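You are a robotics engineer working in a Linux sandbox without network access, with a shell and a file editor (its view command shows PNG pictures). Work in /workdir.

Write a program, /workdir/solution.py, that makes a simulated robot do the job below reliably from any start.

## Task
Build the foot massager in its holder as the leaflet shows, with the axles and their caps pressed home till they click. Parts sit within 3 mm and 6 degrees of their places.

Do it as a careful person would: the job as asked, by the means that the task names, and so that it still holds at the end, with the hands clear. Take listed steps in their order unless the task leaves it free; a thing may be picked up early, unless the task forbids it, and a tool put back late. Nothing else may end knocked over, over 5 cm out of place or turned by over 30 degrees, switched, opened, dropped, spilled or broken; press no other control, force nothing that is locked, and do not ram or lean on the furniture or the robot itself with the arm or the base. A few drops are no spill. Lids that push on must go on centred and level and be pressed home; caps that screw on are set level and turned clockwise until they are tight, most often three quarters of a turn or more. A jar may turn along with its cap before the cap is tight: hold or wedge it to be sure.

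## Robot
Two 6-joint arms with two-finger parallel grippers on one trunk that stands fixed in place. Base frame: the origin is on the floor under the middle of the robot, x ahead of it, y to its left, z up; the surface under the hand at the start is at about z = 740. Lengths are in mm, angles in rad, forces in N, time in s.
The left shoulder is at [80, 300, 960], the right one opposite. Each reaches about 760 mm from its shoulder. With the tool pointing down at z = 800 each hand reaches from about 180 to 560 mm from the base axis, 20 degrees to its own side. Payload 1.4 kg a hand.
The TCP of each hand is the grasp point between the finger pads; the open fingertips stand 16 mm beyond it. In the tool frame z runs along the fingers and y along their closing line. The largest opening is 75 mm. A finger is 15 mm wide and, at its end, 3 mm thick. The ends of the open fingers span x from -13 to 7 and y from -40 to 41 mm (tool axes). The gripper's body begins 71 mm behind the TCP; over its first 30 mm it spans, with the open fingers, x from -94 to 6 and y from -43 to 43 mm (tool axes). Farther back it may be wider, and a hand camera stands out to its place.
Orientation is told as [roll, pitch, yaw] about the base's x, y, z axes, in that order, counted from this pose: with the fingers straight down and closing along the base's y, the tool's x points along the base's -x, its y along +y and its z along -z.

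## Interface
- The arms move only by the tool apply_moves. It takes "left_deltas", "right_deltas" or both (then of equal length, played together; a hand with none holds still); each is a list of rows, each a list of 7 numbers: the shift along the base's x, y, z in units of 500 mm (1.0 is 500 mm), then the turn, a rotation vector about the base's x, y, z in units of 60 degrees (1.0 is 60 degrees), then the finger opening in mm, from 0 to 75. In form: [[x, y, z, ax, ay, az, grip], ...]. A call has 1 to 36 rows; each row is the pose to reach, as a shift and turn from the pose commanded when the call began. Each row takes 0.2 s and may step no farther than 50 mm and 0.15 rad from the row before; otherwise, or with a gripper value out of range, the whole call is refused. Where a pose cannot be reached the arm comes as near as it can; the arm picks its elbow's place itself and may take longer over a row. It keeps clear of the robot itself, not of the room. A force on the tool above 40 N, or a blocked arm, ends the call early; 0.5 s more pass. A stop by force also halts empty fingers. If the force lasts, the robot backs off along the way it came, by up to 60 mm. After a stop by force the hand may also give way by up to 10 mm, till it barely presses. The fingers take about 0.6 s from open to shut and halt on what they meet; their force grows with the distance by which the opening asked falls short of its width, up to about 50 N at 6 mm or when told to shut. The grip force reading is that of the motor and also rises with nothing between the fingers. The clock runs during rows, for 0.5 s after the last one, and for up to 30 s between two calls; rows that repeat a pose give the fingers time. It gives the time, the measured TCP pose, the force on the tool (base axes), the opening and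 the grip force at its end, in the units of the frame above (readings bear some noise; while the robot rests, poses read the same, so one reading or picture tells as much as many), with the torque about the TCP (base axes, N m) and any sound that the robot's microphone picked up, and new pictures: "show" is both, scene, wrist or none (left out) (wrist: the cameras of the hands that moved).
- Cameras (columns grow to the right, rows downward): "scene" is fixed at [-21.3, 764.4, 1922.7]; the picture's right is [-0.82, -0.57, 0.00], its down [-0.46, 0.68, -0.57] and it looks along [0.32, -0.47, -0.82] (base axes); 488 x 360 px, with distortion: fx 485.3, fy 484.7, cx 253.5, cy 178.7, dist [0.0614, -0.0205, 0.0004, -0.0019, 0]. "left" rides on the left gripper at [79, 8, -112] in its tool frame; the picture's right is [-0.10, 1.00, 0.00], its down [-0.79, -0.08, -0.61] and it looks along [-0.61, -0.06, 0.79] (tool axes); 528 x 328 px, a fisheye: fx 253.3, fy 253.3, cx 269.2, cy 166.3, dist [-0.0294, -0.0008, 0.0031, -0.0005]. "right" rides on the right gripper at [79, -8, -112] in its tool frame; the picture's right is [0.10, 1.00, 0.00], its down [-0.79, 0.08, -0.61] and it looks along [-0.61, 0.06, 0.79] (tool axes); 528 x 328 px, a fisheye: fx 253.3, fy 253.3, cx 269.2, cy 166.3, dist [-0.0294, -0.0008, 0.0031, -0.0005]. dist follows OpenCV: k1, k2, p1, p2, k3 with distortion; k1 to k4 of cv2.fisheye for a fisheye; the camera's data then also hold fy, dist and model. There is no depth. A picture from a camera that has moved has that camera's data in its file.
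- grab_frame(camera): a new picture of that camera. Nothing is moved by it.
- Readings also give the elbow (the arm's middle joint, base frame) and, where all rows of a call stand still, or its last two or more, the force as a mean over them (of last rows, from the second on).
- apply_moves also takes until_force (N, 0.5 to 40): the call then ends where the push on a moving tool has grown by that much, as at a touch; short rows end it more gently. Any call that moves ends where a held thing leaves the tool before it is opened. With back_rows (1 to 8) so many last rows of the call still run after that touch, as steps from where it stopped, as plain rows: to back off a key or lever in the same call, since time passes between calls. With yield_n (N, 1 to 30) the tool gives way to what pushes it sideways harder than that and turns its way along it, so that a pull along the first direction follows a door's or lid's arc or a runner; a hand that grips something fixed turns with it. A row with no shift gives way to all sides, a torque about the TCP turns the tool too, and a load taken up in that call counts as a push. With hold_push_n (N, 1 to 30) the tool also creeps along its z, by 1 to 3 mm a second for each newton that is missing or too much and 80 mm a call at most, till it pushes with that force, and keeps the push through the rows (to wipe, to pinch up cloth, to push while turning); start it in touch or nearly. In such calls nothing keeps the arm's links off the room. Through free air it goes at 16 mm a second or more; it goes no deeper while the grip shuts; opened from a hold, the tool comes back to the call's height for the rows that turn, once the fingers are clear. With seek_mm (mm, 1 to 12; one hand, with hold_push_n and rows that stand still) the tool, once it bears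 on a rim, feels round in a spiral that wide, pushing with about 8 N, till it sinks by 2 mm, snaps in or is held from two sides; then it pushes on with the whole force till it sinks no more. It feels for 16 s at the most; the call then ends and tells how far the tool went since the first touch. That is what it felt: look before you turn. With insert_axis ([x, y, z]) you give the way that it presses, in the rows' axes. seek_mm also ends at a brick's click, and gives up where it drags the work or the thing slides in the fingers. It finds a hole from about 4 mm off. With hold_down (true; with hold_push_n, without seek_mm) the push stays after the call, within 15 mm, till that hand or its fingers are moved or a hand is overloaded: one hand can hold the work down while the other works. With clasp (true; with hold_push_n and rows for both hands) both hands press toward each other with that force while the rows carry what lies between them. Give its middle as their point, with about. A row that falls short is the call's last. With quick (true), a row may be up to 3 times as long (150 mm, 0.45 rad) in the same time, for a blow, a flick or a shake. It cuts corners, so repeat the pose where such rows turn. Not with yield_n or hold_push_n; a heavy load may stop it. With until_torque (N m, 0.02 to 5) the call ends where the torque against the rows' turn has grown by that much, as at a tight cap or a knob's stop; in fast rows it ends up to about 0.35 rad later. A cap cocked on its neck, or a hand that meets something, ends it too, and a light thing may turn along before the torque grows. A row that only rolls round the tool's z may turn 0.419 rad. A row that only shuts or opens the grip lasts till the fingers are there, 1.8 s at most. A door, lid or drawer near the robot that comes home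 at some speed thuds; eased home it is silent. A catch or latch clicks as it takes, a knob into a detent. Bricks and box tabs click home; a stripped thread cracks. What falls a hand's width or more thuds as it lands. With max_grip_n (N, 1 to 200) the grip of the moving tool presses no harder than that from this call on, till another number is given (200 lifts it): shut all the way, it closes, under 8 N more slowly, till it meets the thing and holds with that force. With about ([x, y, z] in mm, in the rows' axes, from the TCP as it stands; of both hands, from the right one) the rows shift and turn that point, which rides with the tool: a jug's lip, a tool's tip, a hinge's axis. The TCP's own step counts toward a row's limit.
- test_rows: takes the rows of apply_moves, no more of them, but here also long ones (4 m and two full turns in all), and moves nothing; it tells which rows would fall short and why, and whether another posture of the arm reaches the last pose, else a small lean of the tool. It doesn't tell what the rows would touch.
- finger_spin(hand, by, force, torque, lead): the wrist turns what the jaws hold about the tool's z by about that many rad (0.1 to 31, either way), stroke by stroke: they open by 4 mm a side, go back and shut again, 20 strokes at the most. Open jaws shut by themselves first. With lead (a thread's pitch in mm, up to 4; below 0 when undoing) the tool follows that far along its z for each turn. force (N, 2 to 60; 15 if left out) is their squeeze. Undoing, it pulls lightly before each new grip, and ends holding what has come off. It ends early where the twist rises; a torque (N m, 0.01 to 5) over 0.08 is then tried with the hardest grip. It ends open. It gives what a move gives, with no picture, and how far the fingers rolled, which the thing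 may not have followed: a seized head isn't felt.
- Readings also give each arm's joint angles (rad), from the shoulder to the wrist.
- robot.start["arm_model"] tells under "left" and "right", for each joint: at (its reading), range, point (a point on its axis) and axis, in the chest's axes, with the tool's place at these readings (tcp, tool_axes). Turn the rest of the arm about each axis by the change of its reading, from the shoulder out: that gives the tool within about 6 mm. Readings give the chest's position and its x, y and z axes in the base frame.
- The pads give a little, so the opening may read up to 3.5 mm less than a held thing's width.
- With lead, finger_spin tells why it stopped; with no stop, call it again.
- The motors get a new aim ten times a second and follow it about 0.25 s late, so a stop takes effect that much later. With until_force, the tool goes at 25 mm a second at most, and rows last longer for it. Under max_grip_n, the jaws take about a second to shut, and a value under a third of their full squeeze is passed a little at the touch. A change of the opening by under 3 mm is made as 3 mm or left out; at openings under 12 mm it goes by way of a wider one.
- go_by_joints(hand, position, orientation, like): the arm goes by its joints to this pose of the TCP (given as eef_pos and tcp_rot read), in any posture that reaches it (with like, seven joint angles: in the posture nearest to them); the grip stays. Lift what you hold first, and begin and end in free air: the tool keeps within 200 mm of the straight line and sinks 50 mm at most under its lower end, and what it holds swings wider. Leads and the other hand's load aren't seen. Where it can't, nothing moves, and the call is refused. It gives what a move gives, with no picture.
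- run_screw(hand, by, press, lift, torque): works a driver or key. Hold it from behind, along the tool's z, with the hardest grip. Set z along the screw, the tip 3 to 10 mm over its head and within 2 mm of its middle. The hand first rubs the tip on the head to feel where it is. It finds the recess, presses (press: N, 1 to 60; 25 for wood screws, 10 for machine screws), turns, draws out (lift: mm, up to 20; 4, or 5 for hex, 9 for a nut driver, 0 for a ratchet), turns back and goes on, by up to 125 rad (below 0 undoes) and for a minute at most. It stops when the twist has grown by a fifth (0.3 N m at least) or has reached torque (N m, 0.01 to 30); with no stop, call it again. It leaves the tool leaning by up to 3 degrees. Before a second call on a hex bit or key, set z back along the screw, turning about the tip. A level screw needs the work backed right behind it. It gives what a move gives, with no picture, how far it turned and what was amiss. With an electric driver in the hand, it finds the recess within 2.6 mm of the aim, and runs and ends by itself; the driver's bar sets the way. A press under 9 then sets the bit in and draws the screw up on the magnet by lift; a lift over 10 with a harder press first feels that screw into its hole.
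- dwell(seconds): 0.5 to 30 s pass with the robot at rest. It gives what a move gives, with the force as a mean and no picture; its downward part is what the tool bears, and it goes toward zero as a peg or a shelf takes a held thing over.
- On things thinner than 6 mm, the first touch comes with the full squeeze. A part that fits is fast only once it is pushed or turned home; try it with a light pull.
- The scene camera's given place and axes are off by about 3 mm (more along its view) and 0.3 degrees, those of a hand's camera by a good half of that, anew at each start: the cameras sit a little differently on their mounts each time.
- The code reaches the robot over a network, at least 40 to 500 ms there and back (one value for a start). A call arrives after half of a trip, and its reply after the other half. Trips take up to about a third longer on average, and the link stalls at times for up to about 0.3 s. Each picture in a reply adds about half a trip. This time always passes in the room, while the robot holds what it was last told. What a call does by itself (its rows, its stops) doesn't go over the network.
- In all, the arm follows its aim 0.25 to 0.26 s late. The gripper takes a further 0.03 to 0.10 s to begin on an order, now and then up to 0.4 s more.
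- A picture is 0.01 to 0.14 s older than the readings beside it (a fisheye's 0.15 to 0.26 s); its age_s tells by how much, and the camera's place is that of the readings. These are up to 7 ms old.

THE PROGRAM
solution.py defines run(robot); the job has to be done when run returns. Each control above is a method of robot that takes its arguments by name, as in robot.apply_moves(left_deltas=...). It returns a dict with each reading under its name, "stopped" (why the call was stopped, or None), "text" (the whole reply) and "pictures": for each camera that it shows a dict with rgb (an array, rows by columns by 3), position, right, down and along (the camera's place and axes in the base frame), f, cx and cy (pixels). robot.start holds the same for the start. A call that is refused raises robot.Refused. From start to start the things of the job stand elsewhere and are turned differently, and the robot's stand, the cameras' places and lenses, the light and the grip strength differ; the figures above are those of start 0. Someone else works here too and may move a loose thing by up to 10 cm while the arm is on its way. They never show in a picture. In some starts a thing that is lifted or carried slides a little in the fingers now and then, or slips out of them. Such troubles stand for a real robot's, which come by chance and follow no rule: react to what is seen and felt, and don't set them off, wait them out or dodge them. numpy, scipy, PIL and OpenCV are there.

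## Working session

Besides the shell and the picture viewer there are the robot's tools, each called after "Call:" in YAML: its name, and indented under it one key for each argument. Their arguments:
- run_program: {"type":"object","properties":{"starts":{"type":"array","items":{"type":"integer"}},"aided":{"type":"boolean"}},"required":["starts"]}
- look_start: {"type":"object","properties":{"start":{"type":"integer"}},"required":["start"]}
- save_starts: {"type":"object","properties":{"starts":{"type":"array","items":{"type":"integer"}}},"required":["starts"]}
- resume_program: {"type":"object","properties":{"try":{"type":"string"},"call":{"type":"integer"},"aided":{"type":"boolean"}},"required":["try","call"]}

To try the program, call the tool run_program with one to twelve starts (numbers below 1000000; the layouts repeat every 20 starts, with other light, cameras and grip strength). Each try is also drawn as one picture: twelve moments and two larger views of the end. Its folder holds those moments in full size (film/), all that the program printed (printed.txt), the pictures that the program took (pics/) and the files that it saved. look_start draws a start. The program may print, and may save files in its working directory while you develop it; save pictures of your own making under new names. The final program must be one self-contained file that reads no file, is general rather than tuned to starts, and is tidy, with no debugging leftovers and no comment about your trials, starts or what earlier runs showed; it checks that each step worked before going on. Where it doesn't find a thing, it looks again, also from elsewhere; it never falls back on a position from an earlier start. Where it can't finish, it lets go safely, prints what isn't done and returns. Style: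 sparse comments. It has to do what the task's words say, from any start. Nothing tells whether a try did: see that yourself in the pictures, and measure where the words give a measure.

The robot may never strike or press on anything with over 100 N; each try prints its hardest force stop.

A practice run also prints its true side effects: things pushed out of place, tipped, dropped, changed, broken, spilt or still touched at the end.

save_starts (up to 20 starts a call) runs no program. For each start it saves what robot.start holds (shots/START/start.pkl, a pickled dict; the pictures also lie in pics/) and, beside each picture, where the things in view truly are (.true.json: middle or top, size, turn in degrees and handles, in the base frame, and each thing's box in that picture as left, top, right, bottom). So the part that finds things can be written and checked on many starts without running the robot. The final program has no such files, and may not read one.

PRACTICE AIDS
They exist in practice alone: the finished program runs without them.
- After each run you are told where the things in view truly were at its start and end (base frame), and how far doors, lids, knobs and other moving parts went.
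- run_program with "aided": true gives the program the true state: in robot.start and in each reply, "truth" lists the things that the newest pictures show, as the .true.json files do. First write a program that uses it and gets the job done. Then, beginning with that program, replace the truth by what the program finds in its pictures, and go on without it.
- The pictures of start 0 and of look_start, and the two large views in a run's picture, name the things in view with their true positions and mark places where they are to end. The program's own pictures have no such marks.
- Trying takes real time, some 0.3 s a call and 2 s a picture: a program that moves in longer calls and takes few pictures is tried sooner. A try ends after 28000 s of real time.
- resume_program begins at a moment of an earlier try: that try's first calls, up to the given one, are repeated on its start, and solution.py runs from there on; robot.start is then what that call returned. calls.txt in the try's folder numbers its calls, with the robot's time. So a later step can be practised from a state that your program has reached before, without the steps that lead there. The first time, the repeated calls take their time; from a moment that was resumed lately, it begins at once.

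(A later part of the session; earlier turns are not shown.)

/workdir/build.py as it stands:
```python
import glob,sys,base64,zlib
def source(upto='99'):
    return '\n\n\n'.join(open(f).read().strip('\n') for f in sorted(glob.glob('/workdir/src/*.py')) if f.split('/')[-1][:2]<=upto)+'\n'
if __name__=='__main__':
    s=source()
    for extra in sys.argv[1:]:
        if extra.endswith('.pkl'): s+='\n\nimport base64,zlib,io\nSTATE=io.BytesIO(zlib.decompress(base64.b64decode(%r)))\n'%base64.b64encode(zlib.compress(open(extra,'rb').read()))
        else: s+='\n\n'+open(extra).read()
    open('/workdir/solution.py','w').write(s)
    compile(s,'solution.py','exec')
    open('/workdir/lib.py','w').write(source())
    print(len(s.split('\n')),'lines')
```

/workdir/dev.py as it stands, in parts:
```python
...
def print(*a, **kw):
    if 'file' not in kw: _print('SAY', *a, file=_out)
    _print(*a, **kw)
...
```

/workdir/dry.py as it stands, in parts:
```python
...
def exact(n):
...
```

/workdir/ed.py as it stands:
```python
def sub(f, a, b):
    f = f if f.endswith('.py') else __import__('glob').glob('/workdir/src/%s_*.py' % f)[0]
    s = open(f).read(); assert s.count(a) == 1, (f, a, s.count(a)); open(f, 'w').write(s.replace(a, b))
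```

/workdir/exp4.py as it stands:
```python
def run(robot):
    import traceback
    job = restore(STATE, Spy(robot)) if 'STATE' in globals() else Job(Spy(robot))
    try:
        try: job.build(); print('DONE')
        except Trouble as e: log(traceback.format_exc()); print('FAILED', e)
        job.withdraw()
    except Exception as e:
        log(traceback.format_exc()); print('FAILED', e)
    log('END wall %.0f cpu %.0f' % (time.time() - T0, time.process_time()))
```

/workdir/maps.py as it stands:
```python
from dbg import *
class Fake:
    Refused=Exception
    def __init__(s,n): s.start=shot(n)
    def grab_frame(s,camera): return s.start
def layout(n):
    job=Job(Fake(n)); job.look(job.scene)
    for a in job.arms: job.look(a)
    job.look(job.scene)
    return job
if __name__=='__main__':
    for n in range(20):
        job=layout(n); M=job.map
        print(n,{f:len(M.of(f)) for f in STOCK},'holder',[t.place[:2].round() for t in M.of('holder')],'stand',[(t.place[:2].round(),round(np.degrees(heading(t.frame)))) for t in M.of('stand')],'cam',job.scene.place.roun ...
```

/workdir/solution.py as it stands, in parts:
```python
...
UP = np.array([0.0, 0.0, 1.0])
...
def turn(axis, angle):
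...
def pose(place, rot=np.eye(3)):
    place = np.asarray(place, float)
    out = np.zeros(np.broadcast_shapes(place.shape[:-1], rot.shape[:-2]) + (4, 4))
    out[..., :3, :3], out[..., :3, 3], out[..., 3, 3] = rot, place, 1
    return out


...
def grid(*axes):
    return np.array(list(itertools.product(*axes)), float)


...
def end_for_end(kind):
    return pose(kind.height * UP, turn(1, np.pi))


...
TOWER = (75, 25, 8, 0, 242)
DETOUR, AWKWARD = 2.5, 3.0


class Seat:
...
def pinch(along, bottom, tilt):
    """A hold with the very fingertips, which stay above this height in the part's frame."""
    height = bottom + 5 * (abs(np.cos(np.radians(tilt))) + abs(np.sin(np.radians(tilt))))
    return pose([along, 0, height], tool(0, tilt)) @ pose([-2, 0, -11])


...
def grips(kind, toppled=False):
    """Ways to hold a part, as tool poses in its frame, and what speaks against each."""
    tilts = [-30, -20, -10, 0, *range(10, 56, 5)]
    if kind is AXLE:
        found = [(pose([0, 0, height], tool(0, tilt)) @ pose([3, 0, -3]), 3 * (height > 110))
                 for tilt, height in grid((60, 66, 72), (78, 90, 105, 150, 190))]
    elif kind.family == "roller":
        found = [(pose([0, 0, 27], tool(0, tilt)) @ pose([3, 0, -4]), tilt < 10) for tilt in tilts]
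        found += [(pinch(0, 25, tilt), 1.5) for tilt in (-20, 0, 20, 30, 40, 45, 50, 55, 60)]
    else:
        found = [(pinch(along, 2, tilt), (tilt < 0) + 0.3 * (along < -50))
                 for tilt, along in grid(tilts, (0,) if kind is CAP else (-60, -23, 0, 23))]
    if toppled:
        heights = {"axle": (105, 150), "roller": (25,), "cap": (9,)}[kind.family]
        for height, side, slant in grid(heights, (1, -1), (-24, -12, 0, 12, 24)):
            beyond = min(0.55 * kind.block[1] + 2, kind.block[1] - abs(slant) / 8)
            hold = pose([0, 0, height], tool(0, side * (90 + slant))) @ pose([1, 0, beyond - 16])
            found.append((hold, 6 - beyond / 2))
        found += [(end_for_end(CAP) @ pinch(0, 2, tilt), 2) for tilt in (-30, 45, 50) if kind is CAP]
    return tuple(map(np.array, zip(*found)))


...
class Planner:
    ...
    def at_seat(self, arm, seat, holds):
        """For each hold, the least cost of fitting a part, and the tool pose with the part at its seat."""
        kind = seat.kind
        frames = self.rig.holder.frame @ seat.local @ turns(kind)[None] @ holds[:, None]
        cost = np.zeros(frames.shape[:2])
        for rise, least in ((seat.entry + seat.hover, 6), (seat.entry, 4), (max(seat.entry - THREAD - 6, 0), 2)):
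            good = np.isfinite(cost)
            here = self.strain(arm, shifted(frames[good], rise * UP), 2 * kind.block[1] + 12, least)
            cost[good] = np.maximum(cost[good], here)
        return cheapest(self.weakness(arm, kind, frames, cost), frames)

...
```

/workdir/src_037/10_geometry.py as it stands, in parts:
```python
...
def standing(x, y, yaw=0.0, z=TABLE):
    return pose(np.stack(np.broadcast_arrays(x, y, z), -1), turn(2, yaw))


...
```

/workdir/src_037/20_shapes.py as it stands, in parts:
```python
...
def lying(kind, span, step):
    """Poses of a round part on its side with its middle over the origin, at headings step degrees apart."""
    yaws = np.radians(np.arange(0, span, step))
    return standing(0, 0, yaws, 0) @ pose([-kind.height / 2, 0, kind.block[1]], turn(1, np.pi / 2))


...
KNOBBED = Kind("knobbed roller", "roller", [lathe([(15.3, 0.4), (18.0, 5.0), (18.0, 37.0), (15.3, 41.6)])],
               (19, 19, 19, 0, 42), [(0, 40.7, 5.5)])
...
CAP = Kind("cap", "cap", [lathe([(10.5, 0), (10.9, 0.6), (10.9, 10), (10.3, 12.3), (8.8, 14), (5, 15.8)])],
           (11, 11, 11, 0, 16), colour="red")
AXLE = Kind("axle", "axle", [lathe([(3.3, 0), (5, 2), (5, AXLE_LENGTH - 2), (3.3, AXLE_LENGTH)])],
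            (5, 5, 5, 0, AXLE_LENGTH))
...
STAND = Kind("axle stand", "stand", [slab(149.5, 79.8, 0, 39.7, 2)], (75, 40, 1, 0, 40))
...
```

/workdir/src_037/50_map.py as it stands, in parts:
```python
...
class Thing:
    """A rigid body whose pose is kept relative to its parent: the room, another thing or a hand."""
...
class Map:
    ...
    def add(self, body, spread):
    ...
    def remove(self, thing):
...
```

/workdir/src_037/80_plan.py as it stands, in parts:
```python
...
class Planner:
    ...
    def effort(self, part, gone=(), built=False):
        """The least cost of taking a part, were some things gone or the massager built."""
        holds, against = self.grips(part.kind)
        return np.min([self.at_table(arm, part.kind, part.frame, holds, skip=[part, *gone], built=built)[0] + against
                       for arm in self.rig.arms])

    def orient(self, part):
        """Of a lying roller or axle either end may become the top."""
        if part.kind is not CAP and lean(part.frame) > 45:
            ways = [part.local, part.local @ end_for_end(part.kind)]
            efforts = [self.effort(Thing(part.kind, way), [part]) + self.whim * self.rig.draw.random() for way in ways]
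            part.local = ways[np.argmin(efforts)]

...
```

View /workdir/v/m.png

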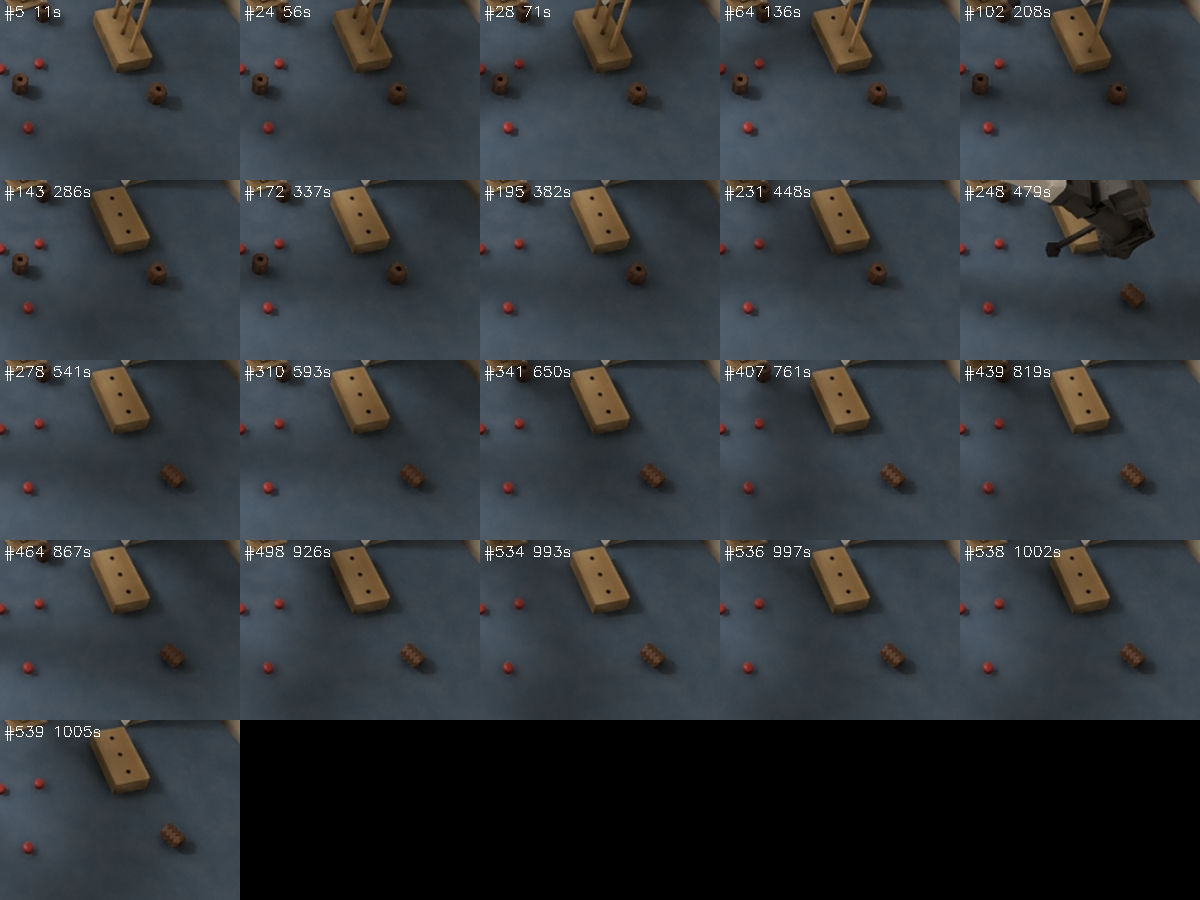

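```bash
cd /workdir && sed -n 231,253p runs/038_start59/calls.txt | tr '\n' ';'; python3 mont.py v/m.png 2 1.2 runs/038_start59/pics/{269,271,275,288}_right.png; cat src/50_map.py | sed -n 215,447p
```

```text
231 447.6 s grab_frame;232 456.5 s apply_moves;233 456.8 s grab_frame;234 459.1 s apply_moves;235 459.4 s grab_frame;236 462.1 s apply_moves;237 463.9 s apply_moves;238 465.8 s apply_moves;239 466.1 s grab_frame;240 469.2 s apply_moves;241 470.2 s go_by_joints;242 471.2 s go_by_joints;243 472.4 s apply_moves;244 473.8 s apply_moves;245 476.2 s apply_moves;246 477.6 s apply_moves;247 479.0 s apply_moves;248 479.3 s grab_frame;249 485.1 s apply_moves;250 486.5 s apply_moves;251 486.8 s grab_frame;252 492.9 s apply_moves;253 497.9 s apply_moves;
        if not tests:
            return None
        rows = self.vagueness(body)[0] if hand else np.eye(len(self.doubt))[body.index]
        before = self.doubt.copy()
        self.loosen(body, spread)
        step, worth = search(score, rows @ self.doubt @ rows.T)
        if worth > score(np.zeros((1, 6)))[0] + 0.35:
            return rows, step
        self.doubt = before

    def trace(self, view, thing, doubt, slack):
        """The offsets of the thing's edges in the view from where they are expected, and their slopes."""
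        rows = self.relative(thing, view.mount)
        vague = rows @ doubt @ rows.T
        slopes, offsets, count = [], [], 0
        for look, points, outward, pixels, normals in self.contour(view, thing):
            pull = outward * norm(view.project(points + 0.1 * outward) - pixels)[:, None] * 10
            slope = np.c_[pull, np.cross(points - thing.place, pull)]
            reach = min(2.5 * np.sqrt(np.einsum("ni,ij,nj->n", slope, vague, slope).mean()) + slack, 14)
            offset, found = view.edges(pixels, normals, reach if thing.seen else min(reach, slack + 2), look)
            slopes.append(np.c_[slope, np.eye(2)[int(look == "hole")] + 0 * pixels][found])
            offsets.append(offset[found])
            count += len(found)
        return (rows, np.vstack(slopes), np.concatenate(offsets), count) if count else None

    def fit(self, views, only=None, astray=()):
        """Fits the estimate to the views; astray names bodies that may be far off, each with how far."""
        def gain(doubt, rows):
            return doubt @ rows.T @ inverse(rows @ doubt @ rows.T + np.diag(np.repeat([0.04, 1e-6], 3)))

        size = len(self.doubt)
        total, leads = np.zeros(size), []
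        for rows, step in filter(None, (self.register(views, body, spread) for body, spread in astray)):
            step = gain(self.doubt, rows) @ step
            self.nudge(step)
            total += step
            leads.append(rows)
        prior = doubt = self.doubt
        for rows in leads:
            doubt = doubt - 0.9 * gain(doubt, rows) @ rows @ doubt
        for slack in (3.0, 3.0, 2.2, 1.8):
            traces = []
            for view in views:
                self.stage(view)
                traces += [(view, thing, self.trace(view, thing, doubt, slack))
                           for thing in view.things if not only or thing in only]
            traces = [(view, thing, *found) for view, thing, found in traces if found]
            step = np.zeros(size)
            for scale in (2 * slack, slack, slack / 2, slack / 3):
                info, pull = np.zeros((size, size)), np.zeros(size)
                for view, thing, rows, slope, offset, _ in traces:
                    if len(offset) < 4:
                        continue
                    weight = 4 / (1 + ((offset - slope[:, :6] @ (rows @ step)) / scale) ** 2) ** 2
                    a, b = slope.T * weight @ slope, slope.T * weight @ offset
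                    pixel = norm(thing.place - view.eye) / view.focal[0]
                    shift = np.hypot(0.12, 0.2 * pixel)
                    flaws = np.r_[np.full(3, shift), np.full(3, shift / max(thing.kind.block)), 0.4, 0.5]
                    share = np.eye(8) - a @ inverse(a + np.diag(flaws ** -2.0))
                    used = np.flatnonzero(rows.any(0))
                    info[np.ix_(used, used)] += rows[:, used].T @ (share @ a)[:6, :6] @ rows[:, used]
                    pull += rows.T @ (share @ b)[:6]
                doubt = np.linalg.solve(np.eye(size) + prior @ info, prior)
                step = doubt @ (pull + info @ total) - total
            self.nudge(step)
            total += step
        self.doubt = (doubt + doubt.T) / 2
        for thing in only or self.things:
            thing.support, thing.clash, thing.shown = 0.0, 0.0, 0
        for view, thing, rows, slope, offset, count in traces:
            close = np.sum(np.abs(offset - slope[:, :6] @ (rows @ step)) < 1.3)
            thing.support, thing.shown = max(thing.support, close / max(count, 12)), max(thing.shown, count)
        for view in views:
            self.stage(view)
            for thing in view.things:
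                if not only or thing in only:
                    self.judge(view, thing)

    @staticmethod
    def bare(view, thing, margin):
        """The share of the thing's outline, taken margin pixels inside, at which the view shows the table cloth."""
        hull = thing.hulls()[0]
        if not view.covers(hull):
            return None
        points, outward = outline(hull, view.eye, 3.0 / view.focal[0])
        pixel = norm(thing.place - view.eye) / view.focal[0]
        inner = view.project(points - min(max(margin * pixel, thing.kind.grooves), thing.kind.block[1]) * outward)
        clear = view.pick(view.valid, inner) > 0
        if thing.parent is not view.mount:
            clear &= view.pick(view.robot, inner) == 0
        return view.pick(view.blue, inner[clear]).mean() if clear.sum() >= max(6, 0.3 * len(clear)) else None

    @staticmethod
    def vacant(view, thing):
        """Whether the view lacks the thing's outline and shows cloth or paper in much of its place."""
        hull = thing.hulls()[0]
        inner = view.project(hull.mean(0) + 0.75 * (outline(hull, view.eye, 0.01)[0] - hull.mean(0)))
        return thing.support < 0.25 and view.pick(view.blue | view.white & ~view.wood, inner).mean() > 0.4

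    def judge(self, view, thing):
        """Notes how far the picture gainsays the thing, and whether it is of light or dark wood."""
        bare = self.bare(view, thing, 2.5)
        if bare is None:
            return
        thing.clash = max(thing.clash, bare)
        thing.seen += thing.support > 0.4
        from_above = not thing.parent and not thing.fallen and unit(view.eye - thing.place)[2] > 0.6
        if thing.kind.family in SHADES and from_above and bare < 0.15:
            points, outward = outline(thing.hulls()[0], view.eye, 2.0 / view.focal[0])
            top = thing.hulls()[0].mean(0)
            top[2] = 2 * top[2] - TABLE
            face = top + (points - top) * [0.55, 0.55, 0]
            inner, outer = view.project(face), view.project(points + 12 * outward)
            clear = (view.pick(view.blue | ~view.valid, inner, 1) == 0) & (view.pick(view.robot, inner) == 0)
            own = inner[clear & (view.pick(view.crowd, inner) == 1)]
            cloth = view.pick(view.light, outer)[view.pick(view.blue, outer) > 0]
            if len(own) > 5 and len(cloth) > 5:
                red, green, blue = (np.percentile(view.pick(plane, own), 60) for plane in cv2.split(view.rgb))
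                hue = (green - blue) / max(red - blue, 5)
                light = np.log(((red + green + blue) / 3 + 1) ** 2 / np.percentile(cloth, 70) / view.cloth)
                thing.shade += np.clip((hue - 0.52) / 0.1 + (light - 0.15) / 0.8, -1.5, 1.5)
                thing.kind = SHADES[thing.kind.family][int(thing.shade > 0)]

    @staticmethod
    def fringe(view, thing):
        """The share of the thing's outline that borders on wood which nothing accounts for."""
        points, outward = outline(thing.hulls()[0], view.eye, 2.0 / view.focal[0])
        outer = view.project(points + 3.5 * norm(thing.place - view.eye) / view.focal[0] * outward)
        return np.mean(view.pick(view.wood & (cv2.dilate(view.crowd, np.ones((3, 3))) == 0) & (view.robot == 0), outer))

    def detect(self, view):
        """Adds what lies on the table in the view and is not known yet."""
        self.stage(view)
        added = []
        for _, kind, frame in sorted(self.sightings(view), key=lambda sighting: -sighting[0]):
            if kind is STAND and np.cos(heading(frame) - self.stand_heading) < 0:
                frame = frame @ standing(0, 0, np.pi, 0)
            thing = Thing(kind, frame)
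            middle = kind.hulls[0].mean(0)
            core = carry(frame, middle + (kind.hulls[0][::3] - middle) * [[[0.2]], [[0.5]], [[0.8]]]).reshape(-1, 3)
            if (len(self.of(kind.family)) >= STOCK[kind.family] + SURPLUS * (kind not in FITTINGS)
                    or np.mean(view.pick(view.crowd | view.robot * (kind is not HOLDER), view.project(core)) > 0) > 0.5
                    or any(block_distance(carry(inverse(other.frame), core), other.kind.block).min() < 0
                           for other in self.things if other.parent not in self.arms)
                    or (self.bare(view, thing, 5) or 0) > 0.5):
                continue
            added.append(self.add(thing, [60, 60, 0.15, 0.002, 0.002, 0.2]))
            for slot in self.racked if kind is STAND else ():
                self.rack(thing, slot)
            self.stage(view)
        if added:
            self.fit([view], [thing for thing in self.things if thing in added or thing.parent in added])
        for thing in added:
            lost = [kind for kind in self.lost if kind.family == thing.kind.family]
            if thing.support < 0.3 or self.fringe(view, thing) > 0.25:
                self.remove(thing)
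            elif lost:
                thing.kind, thing.fallen = thing.kind if thing.kind in lost else lost[0], True
                self.lost.remove(thing.kind)

    def restock(self, view):
        """Looks for a lost axle in the stand, into which it may have fallen back."""
        for stand, slot in itertools.product(self.of("stand"), (-1, 0, 1)):
            if AXLE in self.lost and slot not in self.slots(stand):
                axle = self.rack(stand, slot)
                self.fit([view], [axle])
                if axle.support > 0.45 and not axle.gainsaid:
                    self.lost.remove(AXLE)
                else:
                    self.remove(axle)

    def sightings(self, view):
        patterns = [(kind, rests) for kind, rests in UPRIGHT if not (kind in FITTINGS and self.of(kind.family))]
        patterns += [(kind, rests) for kind, rests in TOPPLED if kind.family in {lost.family for lost in self.lost}]
        known = cv2.dilate(view.crowd, np.ones((3, 3), np.uint8))
        for leaflet in self.of("leaflet"):
            view.paint(known, leaflet.hulls()[0], 1)
        for colour, own in (("wood", view.wood & ~view.red), ("red", view.red)):
            free = (cv2.dilate(own.astype(np.uint8), np.ones((3, 3), np.uint8)) > 0) & ~view.blue & (known == 0)
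            patches = cv2.morphologyEx(free.astype(np.uint8), cv2.MORPH_OPEN, np.ones((3, 3)))
            count, labels = cv2.connectedComponents(patches)
            for label in range(1, count):
                pixels = np.argwhere(labels == label)[:, ::-1]
                spots = view.on_plane(pixels, TABLE + 12)
                near = (spots[:, 0] > 140) & (spots[:, 0] < 760) & (np.abs(spots[:, 1]) < 760)
                near &= unit(view.eye - spots)[:, 2] > 0.45
                for kind, rests in patterns if near.sum() > 8 else ():
                    if kind.colour == colour:
                        yield from self.match(view, kind, rests, pixels[near], spots[near].mean(0), free)

    @staticmethod
    def match(view, kind, rests, pixels, spot, free):
        """Slides the outline of the kind, in each of its resting poses, over a patch of pixels."""
        middle = kind.hulls[0].mean(0)
        for rest in rests:
            centre = carry(rest, middle)
            frame = shifted(rest, np.r_[spot[:2] - centre[:2], TABLE])
            points, outward = outline(carry(frame, kind.hulls[0]), view.eye, 0.004)
            rim = view.project(points)
            area = cv2.contourArea(rim.astype(np.float32))
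            if len(pixels) < 0.2 * area:
                return
            some = np.linspace(0, len(rim), 32, endpoint=False).astype(int)
            normals = unit(view.project(points + 0.1 * outward) - rim)[some]
            rim = rim[some] - view.project(carry(frame, middle))
            margin = min(max(1.6, 0.08 * np.sqrt(area)), 0.2 * norm(rim).min() + 1)
            tries = pixels[(pixels % max(int(margin / 1.4), 1) == 0).all(1)]
            rings = rim - margin * normals, rim + margin * normals, rim / 2
            inner, outer, core = (tries[:, None] + ring for ring in rings)
            worth = (view.pick(free, inner) * (0.35 + 0.65 * view.pick(view.blue, outer)) - 0.3 * view.pick(free, outer)
                     - view.pick(view.blue, inner) - view.pick(view.blue, core)).mean(1)
            while len(worth) and worth.max() > 0.5:
                best = tries[worth.argmax()]
                at = view.on_plane(best, TABLE + centre[2])
                yield worth.max() + 0.5 * (kind.block[0] > 50), kind, shifted(rest, np.r_[at[:2] - centre[:2], TABLE])
                worth[norm(tries - best) < 0.6 * np.sqrt(area)] = 0

    def find_leaflet(self, view, holder):
        """Looks behind the holder for the white foot and sides of the leaflet on the cloth."""
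        foot, side = np.linspace(-200, 200, 15), np.linspace(10, 90, 5)
        inner = carry(LEAFLET_SLOPE, np.vstack([grid((7,), foot, (0,)), grid(side, (-205, 205), (0,))]))
        outer = np.vstack([grid((-8,), foot, (0,)), carry(LEAFLET_SLOPE, grid(side, (-220, 220), (0,)))])
        guess = np.array([holder.place[0] + 220, holder.place[1] + 60, 0])
        white, blue = (cv2.GaussianBlur(mask.astype(np.float32), (0, 0), 1.2) for mask in (view.white, view.blue))

        def score(steps):
            within, beside = (view.project(carry(standing(*(guess + steps).T), points)) for points in (inner, outer))
            return (view.pick(white, within) * (0.3 + 0.7 * view.pick(blue, beside)) - view.pick(blue, within)).mean(1)

        step, worth = search(score, np.diag([25.0, 70.0, 0.09]) ** 2, 8000)
        if worth > 0.55:
            self.add(Thing(LEAFLET, standing(*(guess + step)) @ LEAFLET_SLOPE), [6, 10, 0.5, 0.002, 0.01, 0.02])
```

View /workdir/v/m.png

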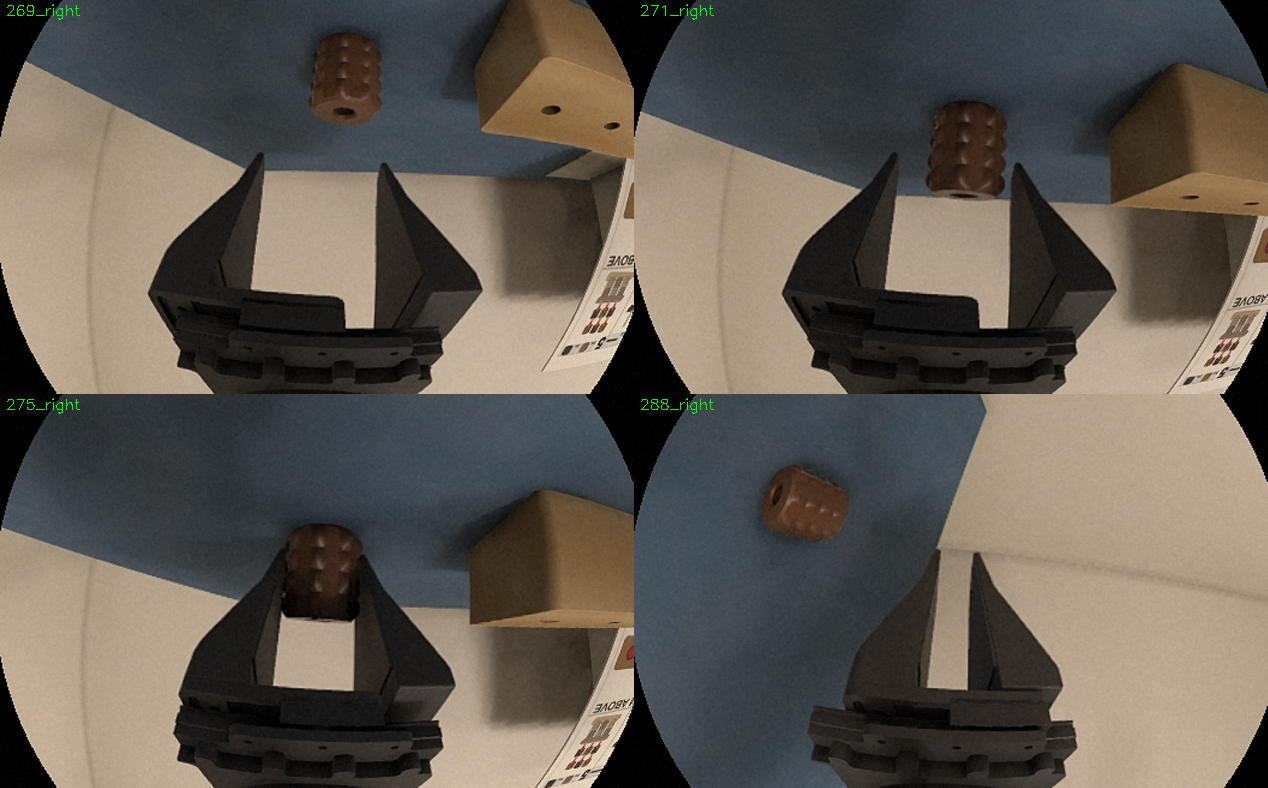

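```bash
cd /workdir && grep -n -B8 -A14 "left the tool" runs/031_start47/log.txt | grep -v "registered\|settle" | cut -c1-170 | head -40; grep -l "left the tool" runs/*/log.txt runs/*/printed.txt
cat > t22.py <<'E'
from dry import *
import sys
job=exact(19); M=job.map
for t in list(M.things):
    if t.kind.family in('roller','cap','board','axle') or t.kind is STAND: 
        if t in M.things: M.remove(t)
kind={'r':KNOBBED,'a':AXLE,'c':CAP}[sys.argv[1]]
seat=[s for s in job.seats if s.kind is kind][-1]
for r in (300,400,500,560,600,630,660,690,720):
    a=np.radians(-30); p=np.array([60+r*np.cos(a),-300+r*np.sin(a)])
    row=[]
    t=M.add(Thing(kind,standing(*p)),np.ones(6)); up=job.plan.effort(t); M.remove(t)
    for rest in lying(kind,360 if kind is CAP else 180,30 if kind is CAP else 15):
        t=M.add(Thing(kind,standing(*p,a)@rest),np.ones(6)); t.fallen=True
        job.plan.orient(t); row.append(job.plan.effort(t)); M.remove(t)
    print(r,'up %.1f'%up,' '.join('%4.1f'%c for c in row),flush=True)
E
python3 t22.py r
```

```text
119-  look #215 scene moved [ 0.  0. -0.] 0.00deg sup 9452889988899997354600  0.4s
120-PLAN #215 the knobbed roller at 0 mm over hole 2 left [ 401. -116.  740.] [ 0.66 -0.39 -0.64]
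122-  look #218 left moved [ 0.4  1.4 -2.4] 0.27deg sup 909899898885760454  0.5s
123-  look #220 left moved [ 1.2 -0.9  1.7] 0.28deg sup 909897888960340705  0.5s
125-  look #223 left moved [ 0.9 -0.4 -0.2] 0.18deg sup 099885899960450402 load [19.9 -0.2 19. ] [-44.4  -0.6 -35.8] 0.53 0.5s
126-  width 35.3 in hand [19.91 -0.19 19.04] [-0.78 -0.01 -0.63] 0.53
127:   #225 ['stopped in row 1 (left hand): the held thing left the tool; the commanded pose is now the measured one']
128:SAY Trying again: the left arm was stopped (stopped in row 1 (left hand): the held thing left the tool; the commanded pose is now the measured one).
129-CHECKPOINT 230 clock 401.3 wall 578 cpu 46
130-  look #231 scene moved [-0.   0.  -0.1] 0.00deg sup 900007090880900002000  0.4s
131-  MAP #231  +kno[ 381. -173.][ 0.27  0.96 -0.  ]1.00 +cap[ 366. -195.]
132-  look #235 right moved [ 1.6 -0.2  1.1] 0.43deg sup 999998080998790083969  0.6s
133-  MAP #235  +kno[ 379. -172.][ 0.3   0.95 -0.  ]0.58 -cap[ 378. -181.]
134-PLAN #235 the knobbed roller at 0 mm over hole 2 left [641. 197. 740.] [ 0.41 -0.64 -0.64]
136-  look #237 left moved [-2.8 -0.8 -3.7] 0.64deg sup 990973600107412503  0.5s
137-  look #239 left moved [ 0.1 -1.7  1.7] 0.28deg sup 990973500007300306  0.5s
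139-  look #242 left moved [-0.  -0.7 -0.5] 0.22deg sup 990972200008200303 load [18.8 -2.  19.1] [-43.7  -2.  -36.5] 0.21 0.6s
140-  width 35.3 in hand [18.75 -1.95 19.05] [-0.77 -0.04 -0.64] 0.21
141-  look #250 left moved [ 0.3  3.  -0.8] 0.50deg sup 999999999579599 load [20.1 -1.9 17.7] [-43.8  -0.7 -36.4] 0.79 1.1s
142-  look #250 right moved [ 0.4 -1.1  0.3] 0.25deg sup 9999999999597957399  1.1s
runs/018_start1/log.txt
runs/031_start47/log.txt
runs/018_start1/printed.txt
runs/031_start47/printed.txt
runs/038_start59/printed.txt
300 up 0.0 -0.2 -0.2 -0.2 -0.2 -0.2 -0.2 -0.1 -0.2 -0.2 -0.2 -0.2 -0.2
400 up 0.0 -0.2 -0.2 -0.2 -0.2 -0.2 -0.2 -0.1 -0.2 -0.2 -0.2 -0.2 -0.2
500 up 0.0 -0.1 -0.1 -0.1 -0.1 -0.1 -0.1  0.1 -0.1 -0.1 -0.1 -0.1 -0.1
560 up 0.0 -0.1 -0.1 -0.1  0.3  1.8  inf  inf  inf  1.8  0.3 -0.1 -0.1
600 up 0.0  inf  inf  inf  inf  2.3  inf  inf  inf  2.3  inf  inf  inf
630 up 0.0  inf  inf  inf  inf  inf  inf  inf  inf  inf  inf  inf  inf
660 up 0.1  inf  inf  inf  inf  inf  inf  inf  inf  inf  inf  inf  inf
690 up 1.1  inf  inf  inf  inf  inf  inf  inf  inf  inf  inf  inf  inf
720 up 3.5  inf  inf  inf  inf  inf  inf  inf  inf  inf  inf  inf  inf
```

```bash
cd /workdir && grep -n -B6 -A6 "left the tool" runs/018_start1/log.txt | grep -v "registered\|settle" | cut -c1-150 | head -24; grep -n "def tool" -A6 src/10*.py
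python3 - <<'E'
import pickle,numpy as np
R={}
for n in range(20):
    try: L=pickle.load(open('/tmp/layout%d.pkl'%n,'rb'))
    except Exception as e: continue
    for name,f in L:
        p=f[:2,3]; R.setdefault(name,[]).append(min(np.hypot(p[0]-60,p[1]-s*300) for s in(1,-1)))
for k,v in R.items(): print(k,len(v),np.percentile(v,[10,50,75,90,100]).round())
E
python3 t22.py c; python3 t22.py a
```

```text
349-  look #611 right moved [-0.  -0.2 -0.1] 0.03deg sup 59820303005070493503974  0.6s
351-  look #618 left moved [ 0.2 -0.4  0.1] 0.14deg sup 49820302005080491502974 load [10.7 -1.4 16.4] [-35.   -0.3 -45. ] 0.58 0.5s
352-  look #618 right moved [ 0.1 -0.2 -0. ] 0.05deg sup 49820302005080491502974  0.6s
354-  dipped #621 [-0.  -0.3 -0. ] F [-3.   1.3  2.8]
355:   #622 ['heard: thud', 'stopped in row 4 (left hand): the held thing left the tool; the commanded pose is now the measured one']
356:SAY Trying again: the left arm was stopped (stopped in row 4 (left hand): the held thing left the tool; the commanded pose is now the measured one
357-CHECKPOINT 624 clock 1088.3 wall 1530 cpu 91
358-  look #625 scene moved [ 0.1 -0.  -0. ] 0.01deg sup 5973000000000090000803  0.3s
359-PLAN #625 the cap at 200 mm over hole 3 right [ 367. -285.  740.] [ 0.31  0.7  -0.64]
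360-  look #627 right moved [-0.7  0.4  1. ] 0.24deg sup 0859000450050090300901  0.3s
361-  look #629 right moved [ 0.4 -0.7  0.1] 0.14deg sup 0639000050040060500903  0.2s
94:def tool(yaw, tilt):
95-    """Fingers leaning from straight down toward the heading yaw by tilt, their closing line level."""
96-    return turn(2, yaw) @ turn(1, -np.radians(tilt)) @ DOWN
97-
98-
99-def grid(*axes):
100-    return np.array(list(itertools.product(*axes)), float)
axle stand 20 [430. 509. 542. 585. 594.]
cap 58 [272. 369. 395. 489. 652.]
holder 20 [404. 426. 457. 487. 536.]
leaflet 19 [557. 643. 656. 697. 727.]
ribbed roller 120 [249. 429. 526. 567. 653.]
knobbed roller 120 [231. 421. 511. 570. 675.]
middle rail 20 [261. 336. 371. 431. 567.]
end board 20 [222. 290. 349. 391. 553.]
300 up 0.2  2.1  1.9  1.2  1.1  1.2  2.1  2.1  2.1  1.2  1.1  1.2  1.9
400 up 0.2  2.1  2.1  2.1  1.1  1.5  2.1  2.1  2.1  1.5  1.1  2.1  2.1
500 up 0.1  2.2  2.2  2.2  2.2  2.1  2.2  2.2  2.2  2.1  2.2  2.2  2.2
560 up 0.1  2.3  2.3  4.2  inf  2.6  2.3  2.3  2.3  2.6  inf  4.2  2.3
600 up 0.1  inf  inf 13.9  inf  2.9  inf  inf  inf  2.9  inf 13.9  inf
630 up 0.2  inf  inf  inf  inf  inf  inf  inf  inf  inf  inf  inf  inf
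660 up 0.3  inf  inf  inf  inf  inf  inf  inf  inf  inf  inf  inf  inf
690 up 1.4  inf  inf  inf  inf  inf  inf  inf  inf  inf  inf  inf  inf
720 up inf  inf  inf  inf  inf  inf  inf  inf  inf  inf  inf  inf  inf
300 up 0.1  3.9  3.9  3.9  3.9  3.9  3.9  3.9  3.9  3.9  3.9  3.9  3.9
400 up 0.0  3.9  3.9  3.9  3.9  3.9  3.9  3.9  3.9  3.9  3.9  3.9  3.9
500 up 0.0  4.0  4.0  4.0  4.0  4.0  4.0  4.0  4.0  4.0  4.0  4.0  4.0
560 up 0.0  4.6  4.7  5.0  5.3  5.4  inf  inf  inf  5.4  5.3  5.0  4.7
600 up 0.0  5.3  5.3  5.4  inf  inf  inf  inf  inf  inf  inf  5.4  5.3
630 up 0.0  inf  inf  inf  inf  inf  inf  inf  inf  inf  inf  inf  inf
660 up 0.0  inf  inf  inf  inf  inf  inf  inf  inf  inf  inf  inf  inf
690 up 0.0  inf  inf  inf  inf  inf  inf  inf  inf  inf  inf  inf  inf
720 up 0.0  inf  inf  inf  inf  inf  inf  inf  inf  inf  inf  inf  inf
```

```bash
cd /workdir && python3 - <<'E'
from ed import sub
sub('80', "grid(heights, (1, -1), (-24, -12, 0, 12, 24)):", "grid(heights, (1, -1), np.linspace(-46, 46, 9)):")
sub('80', """        found += [(end_for_end(CAP) @ pinch(0, 2, tilt), 2) for tilt in (-30, 45, 50) if kind is CAP]
""", """        found += [(end_for_end(CAP) @ pinch(0, 2, tilt), 2) for tilt in (-30, 45, 50) if kind is CAP]
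        found += [(hold, 1) for hold in BY_BOTH_ENDS if kind.family == "roller"]
""")
sub('80', """DETOUR, AWKWARD = 2.5, 3.0
""", """DETOUR, AWKWARD = 2.5, 3.0
BY_BOTH_ENDS = pose(21 * UP, turn(0, np.radians([90, -90]))) @ pose([1, 0, -4])
""")
sub('80', """        cost = np.zeros(frames.shape[:2])
""", """        cost = np.where(np.abs(frames[..., 2, 1]) < 0.5, 0, np.inf)
""")
E
grep -n "^def pose" -A8 src/10*.py; cp solution.py /tmp/keep.py; python3 build.py; python3 t22.py r; python3 t22.py c; python3 t22.py a; cp final_037.py solution.py
```

```text
50:def pose(place, rot=np.eye(3)):
51-    place = np.asarray(place, float)
52-    out = np.zeros(np.broadcast_shapes(place.shape[:-1], rot.shape[:-2]) + (4, 4))
53-    out[..., :3, :3], out[..., :3, 3], out[..., 3, 3] = rot, place, 1
54-    return out
55-
56-
57-def inverse(frame):
58-    return np.linalg.inv(frame)
2189 lines
300 up 0.0 -0.2 -0.2 -0.2 -0.2 -0.2 -0.2 -0.1 -0.2 -0.2 -0.2 -0.2 -0.2
400 up 0.0 -0.2 -0.2 -0.2 -0.2 -0.2 -0.2 -0.1 -0.2 -0.2 -0.2 -0.2 -0.2
500 up 0.0 -0.1 -0.1 -0.1 -0.1 -0.1 -0.1  0.1 -0.1 -0.1 -0.1 -0.1 -0.1
560 up 0.0 -0.1 -0.1 -0.1 -0.1 -0.1  1.1  1.1  1.1 -0.1 -0.1 -0.1 -0.1
600 up 0.0 -0.1 -0.1 -0.1 -0.1  1.1  1.1  1.1  1.1  1.1 -0.1 -0.1 -0.1
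630 up 0.0 -0.1 -0.1 -0.1  1.4  1.3  1.1  1.1  1.1  1.3  1.4 -0.1 -0.1
660 up 0.1 -0.1 -0.0  inf  inf  3.5  3.4  3.4  3.4  3.5  inf  inf -0.0
690 up 1.1  inf  inf  inf  inf  inf  3.9  3.6  3.9  inf  inf  inf  inf
720 up 3.5  inf  inf  inf  inf  inf  inf  inf  inf  inf  inf  inf  inf
300 up 0.2  2.1  1.9  1.2  1.1  1.2  2.1  2.1  2.1  1.2  1.1  1.2  1.9
400 up 0.2  2.1  2.1  2.1  1.1  1.5  2.1  2.1  2.1  1.5  1.1  2.1  2.1
500 up 0.1  2.2  2.2  2.2  2.2  2.1  2.2  2.2  2.2  2.1  2.2  2.2  2.2
560 up 0.1  2.3  2.3  2.9  inf  2.6  2.3  2.2  2.3  2.6  inf  2.9  2.3
600 up 0.1  2.9  2.9  5.5  inf  2.9  2.9  2.9  2.9  2.9  inf  5.5  2.9
630 up 0.2  3.5  3.6  inf  inf  inf  3.6  3.4  3.6  inf  inf  inf  3.6
660 up 0.3  3.6  5.8  inf  inf  inf  5.0  3.6  5.0  inf  inf  inf  5.8
690 up 1.4  inf  inf  inf  inf  inf  inf  inf  inf  inf  inf  inf  inf
720 up inf  inf  inf  inf  inf  inf  inf  inf  inf  inf  inf  inf  inf
300 up 0.1  3.9  3.9  3.9  3.9  3.9  3.9  3.9  3.9  3.9  3.9  3.9  3.9
400 up 0.0  3.9  3.9  3.9  3.9  3.9  3.9  3.9  3.9  3.9  3.9  3.9  3.9
500 up 0.0  4.0  4.0  4.0  4.0  4.0  4.0  4.0  4.0  4.0  4.0  4.0  4.0
560 up 0.0  4.7  4.7  5.2  5.2  5.5  inf  inf  inf  5.5  5.2  5.2  4.7
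600 up 0.0  5.2  5.3  5.5  5.9  7.1  inf  inf  inf  7.1  5.9  5.5  5.3
630 up 0.0  5.9  5.9  6.0  6.7  inf  inf  inf  inf  inf  6.7  6.0  5.9
660 up 0.0  6.0  6.1  6.7  inf  inf  inf  inf  inf  inf  inf  6.7  6.1
690 up 0.0  6.7  6.7  7.5  inf  inf  inf  inf  inf  inf  inf  7.5  6.7
720 up 0.0  7.6  inf  inf  inf  inf  inf  inf  inf  inf  inf  inf  inf
```

```bash
cd /workdir
python3 build.py dev.py exp4.py
```

```text
2348 lines
```

Call:
run_program:
  starts: [59,52,57]

```text
start 59: the program ran to its end; ended at 1270 s after 676 calls; force stops 0; side effects: none; picture: runs/039_start59/film.png
truly, at the start (base frame, mm): ribbed roller middle [244.0, -112.0, 761.0], turned 70.0 degrees; knobbed roller middle [496.0, -292.0, 761.0], turned 179.0 degrees; ribbed roller middle [579.0, 158.0, 761.0], turned -9.0 degrees; knobbed roller middle [295.0, -178.0, 761.0], turned 174.0 degrees; ribbed roller middle [484.0, 129.0, 761.0], turned -81.0 degrees; knobbed roller middle [413.0, 222.0, 761.0], turned 63.0 degrees; middle rail middle [513.0, 44.0, 747.0], turned -11.0 degrees; knobbed roller middle [628.0, -578.0, 761.0], turned 128.0 degrees; ribbed roller middle [359.0, -157.0, 761.0], turned -34.0 degrees; knobbed roller middle [364.0, -452.0, 761.0], turned -92.0 degrees; ribbed roller middle [619.0, -206.0, 761.0], turned -17.0 degrees; knobbed roller middle [585.0, 235.0, 761.0], turned -54.0 degrees; ribbed roller middle [643.0, -144.0, 761.0], turned -80.0 degrees; end board middle [345.0, 83.0, 749.0], turned -102.0 degrees; wooden axle middle [639.0, -377.0, 860.0], turned -98.0 degrees; wooden axle middle [632.0, -424.0, 860.0], turned -98.0 degrees
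truly, at the end (base frame, mm): ribbed roller middle [479.0, -150.0, 883.0], turned 29.0 degrees; knobbed roller middle [480.0, -196.0, 883.0], turned 164.0 degrees; ribbed roller middle [479.0, -104.0, 925.0], turned -42.0 degrees; knobbed roller middle [479.0, -105.0, 883.0], turned -158.0 degrees; ribbed roller middle [479.0, -105.0, 785.0], turned -75.0 degrees; knobbed roller middle [479.0, -197.0, 827.0], turned 82.0 degrees; middle rail middle [479.0, -151.0, 855.0], turned 90.0 degrees; knobbed roller middle [479.0, -105.0, 827.0], turned -125.0 degrees; ribbed roller middle [479.0, -151.0, 827.0], turned 17.0 degrees; knobbed roller middle [480.0, -151.0, 785.0], turned 62.0 degrees; ribbed roller middle [480.0, -197.0, 785.0], turned -19.0 degrees; knobbed roller middle [479.0, -150.0, 925.0], turned -74.0 degrees; ribbed roller middle [480.0, -197.0, 925.0], turned -95.0 degrees; end board middle [479.0, -150.0, 955.0], turned -89.0 degrees; axle cap middle [479.0, -105.0, 973.0], turned -117.0 degrees; axle cap middle [479.0, -197.0, 973.0], turned 87.0 degrees
DONE

start 52: the program ran to its end; ended at 1383 s after 786 calls; force stops 0; side effects: none; picture: runs/039_start52/film.png
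truly, at the start (base frame, mm): ribbed roller middle [518.0, 217.0, 761.0], turned -133.0 degrees; knobbed roller middle [471.0, 86.0, 761.0], turned -107.0 degrees; ribbed roller middle [403.0, 185.0, 761.0], turned 121.0 degrees; knobbed roller middle [474.0, -313.0, 761.0], turned -75.0 degrees; ribbed roller middle [571.0, 361.0, 761.0], turned -119.0 degrees; knobbed roller middle [645.0, -4.0, 761.0], turned -146.0 degrees; middle rail middle [405.0, -90.0, 747.0], turned -87.0 degrees; knobbed roller middle [433.0, -482.0, 761.0], turned -78.0 degrees; ribbed roller middle [333.0, -162.0, 761.0], turned 63.0 degrees; knobbed roller middle [630.0, -116.0, 761.0], turned 157.0 degrees; ribbed roller middle [437.0, -241.0, 761.0], turned -95.0 degrees; knobbed roller middle [553.0, 90.0, 761.0], turned -9.0 degrees; ribbed roller middle [490.0, 297.0, 761.0], turned 159.0 degrees; end board middle [321.0, 89.0, 749.0], turned 91.0 degrees; wooden axle middle [652.0, -348.0, 860.0], turned -107.0 degrees; wooden axle middle [638.0, -394.0, 860.0], turned -107.0 degrees
truly, at the end (base frame, mm): ribbed roller middle [529.0, -55.0, 925.0], turned 135.0 degrees; knobbed roller middle [529.0, -146.0, 827.0], turned -92.0 degrees; ribbed roller middle [529.0, -100.0, 827.0], turned 116.0 degrees; knobbed roller middle [529.0, -100.0, 785.0], turned -61.0 degrees; ribbed roller middle [529.0, -100.0, 883.0], turned -149.0 degrees; knobbed roller middle [530.0, -100.0, 925.0], turned -142.0 degrees; middle rail middle [530.0, -100.0, 855.0], turned -90.0 degrees; knobbed roller middle [530.0, -54.0, 827.0], turned -3.0 degrees; ribbed roller middle [529.0, -55.0, 785.0], turned 49.0 degrees; knobbed roller middle [529.0, -147.0, 883.0], turned 130.0 degrees;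 ribbed roller middle [529.0, -146.0, 785.0], turned -102.0 degrees; knobbed roller middle [529.0, -54.0, 883.0], turned -57.0 degrees; ribbed roller middle [529.0, -146.0, 925.0], turned 120.0 degrees; end board middle [529.0, -100.0, 955.0], turned 90.0 degrees; axle cap middle [529.0, -101.0, 973.0], turned 69.0 degrees; axle cap middle [529.0, -147.0, 973.0], turned -3.0 degrees
Trying again: the middle rail is not where it was.
DONE

start 57: the program ran to its end; ended at 1371 s after 805 calls; force stops 0; side effects: none; picture: runs/039_start57/film.png
truly, at the start (base frame, mm): ribbed roller middle [590.0, 69.0, 761.0], turned 74.0 degrees; knobbed roller middle [571.0, -4.0, 761.0], turned -88.0 degrees; ribbed roller middle [511.0, 487.0, 761.0], turned -21.0 degrees; knobbed roller middle [667.0, -305.0, 761.0], turned -178.0 degrees; ribbed roller middle [448.0, 252.0, 761.0], turned -107.0 degrees; knobbed roller middle [627.0, 249.0, 761.0], turned 22.0 degrees; middle rail middle [314.0, 97.0, 747.0], turned 86.0 degrees; knobbed roller middle [380.0, -249.0, 761.0], turned 157.0 degrees; ribbed roller middle [442.0, 376.0, 761.0], turned -171.0 degrees; knobbed roller middle [363.0, -318.0, 761.0], turned 155.0 degrees; ribbed roller middle [447.0, -291.0, 761.0], turned -64.0 degrees; knobbed roller middle [608.0, 146.0, 761.0], turned 157.0 degrees; ribbed roller middle [538.0, 269.0, 761.0], turned -59.0 degrees; end board middle [325.0, 296.0, 749.0], turned 97.0 degrees; wooden axle middle [584.0, -169.0, 860.0], turned -95.0 degrees; wooden axle middle [579.0, -217.0, 860.0], turned -95.0 degrees
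truly, at the end (base frame, mm): ribbed roller middle [479.0, 4.0, 925.0], turned 80.0 degrees; knobbed roller middle [479.0, 49.0, 925.0], turned -97.0 degrees; ribbed roller middle [479.0, 95.0, 785.0], turned -104.0 degrees; knobbed roller middle [479.0, 4.0, 883.0], turned -122.0 degrees; ribbed roller middle [480.0, 96.0, 925.0], turned -121.0 degrees; knobbed roller middle [479.0, 49.0, 785.0], turned -33.0 degrees; middle rail middle [479.0, 50.0, 855.0], turned 90.0 degrees; knobbed roller middle [479.0, 95.0, 827.0], turned 148.0 degrees; ribbed roller middle [479.0, 50.0, 883.0], turned 165.0 degrees; knobbed roller middle [480.0, 96.0, 883.0], turned -63.0 degrees; ribbed roller middle [480.0, 3.0, 785.0], turned 53.0 degrees; knobbed roller middle [480.0, 3.0, 827.0], turned 143.0 degrees; ribbed roller middle [479.0, 49.0, 827.0], turned -158.0 degrees; end board middle [479.0, 49.0, 955.0], turned 90.0 degrees; axle cap middle [479.0, 3.0, 973.0], turned -80.0 degrees; axle cap middle [480.0, 95.0, 973.0], turned -132.0 degrees
DONE
```

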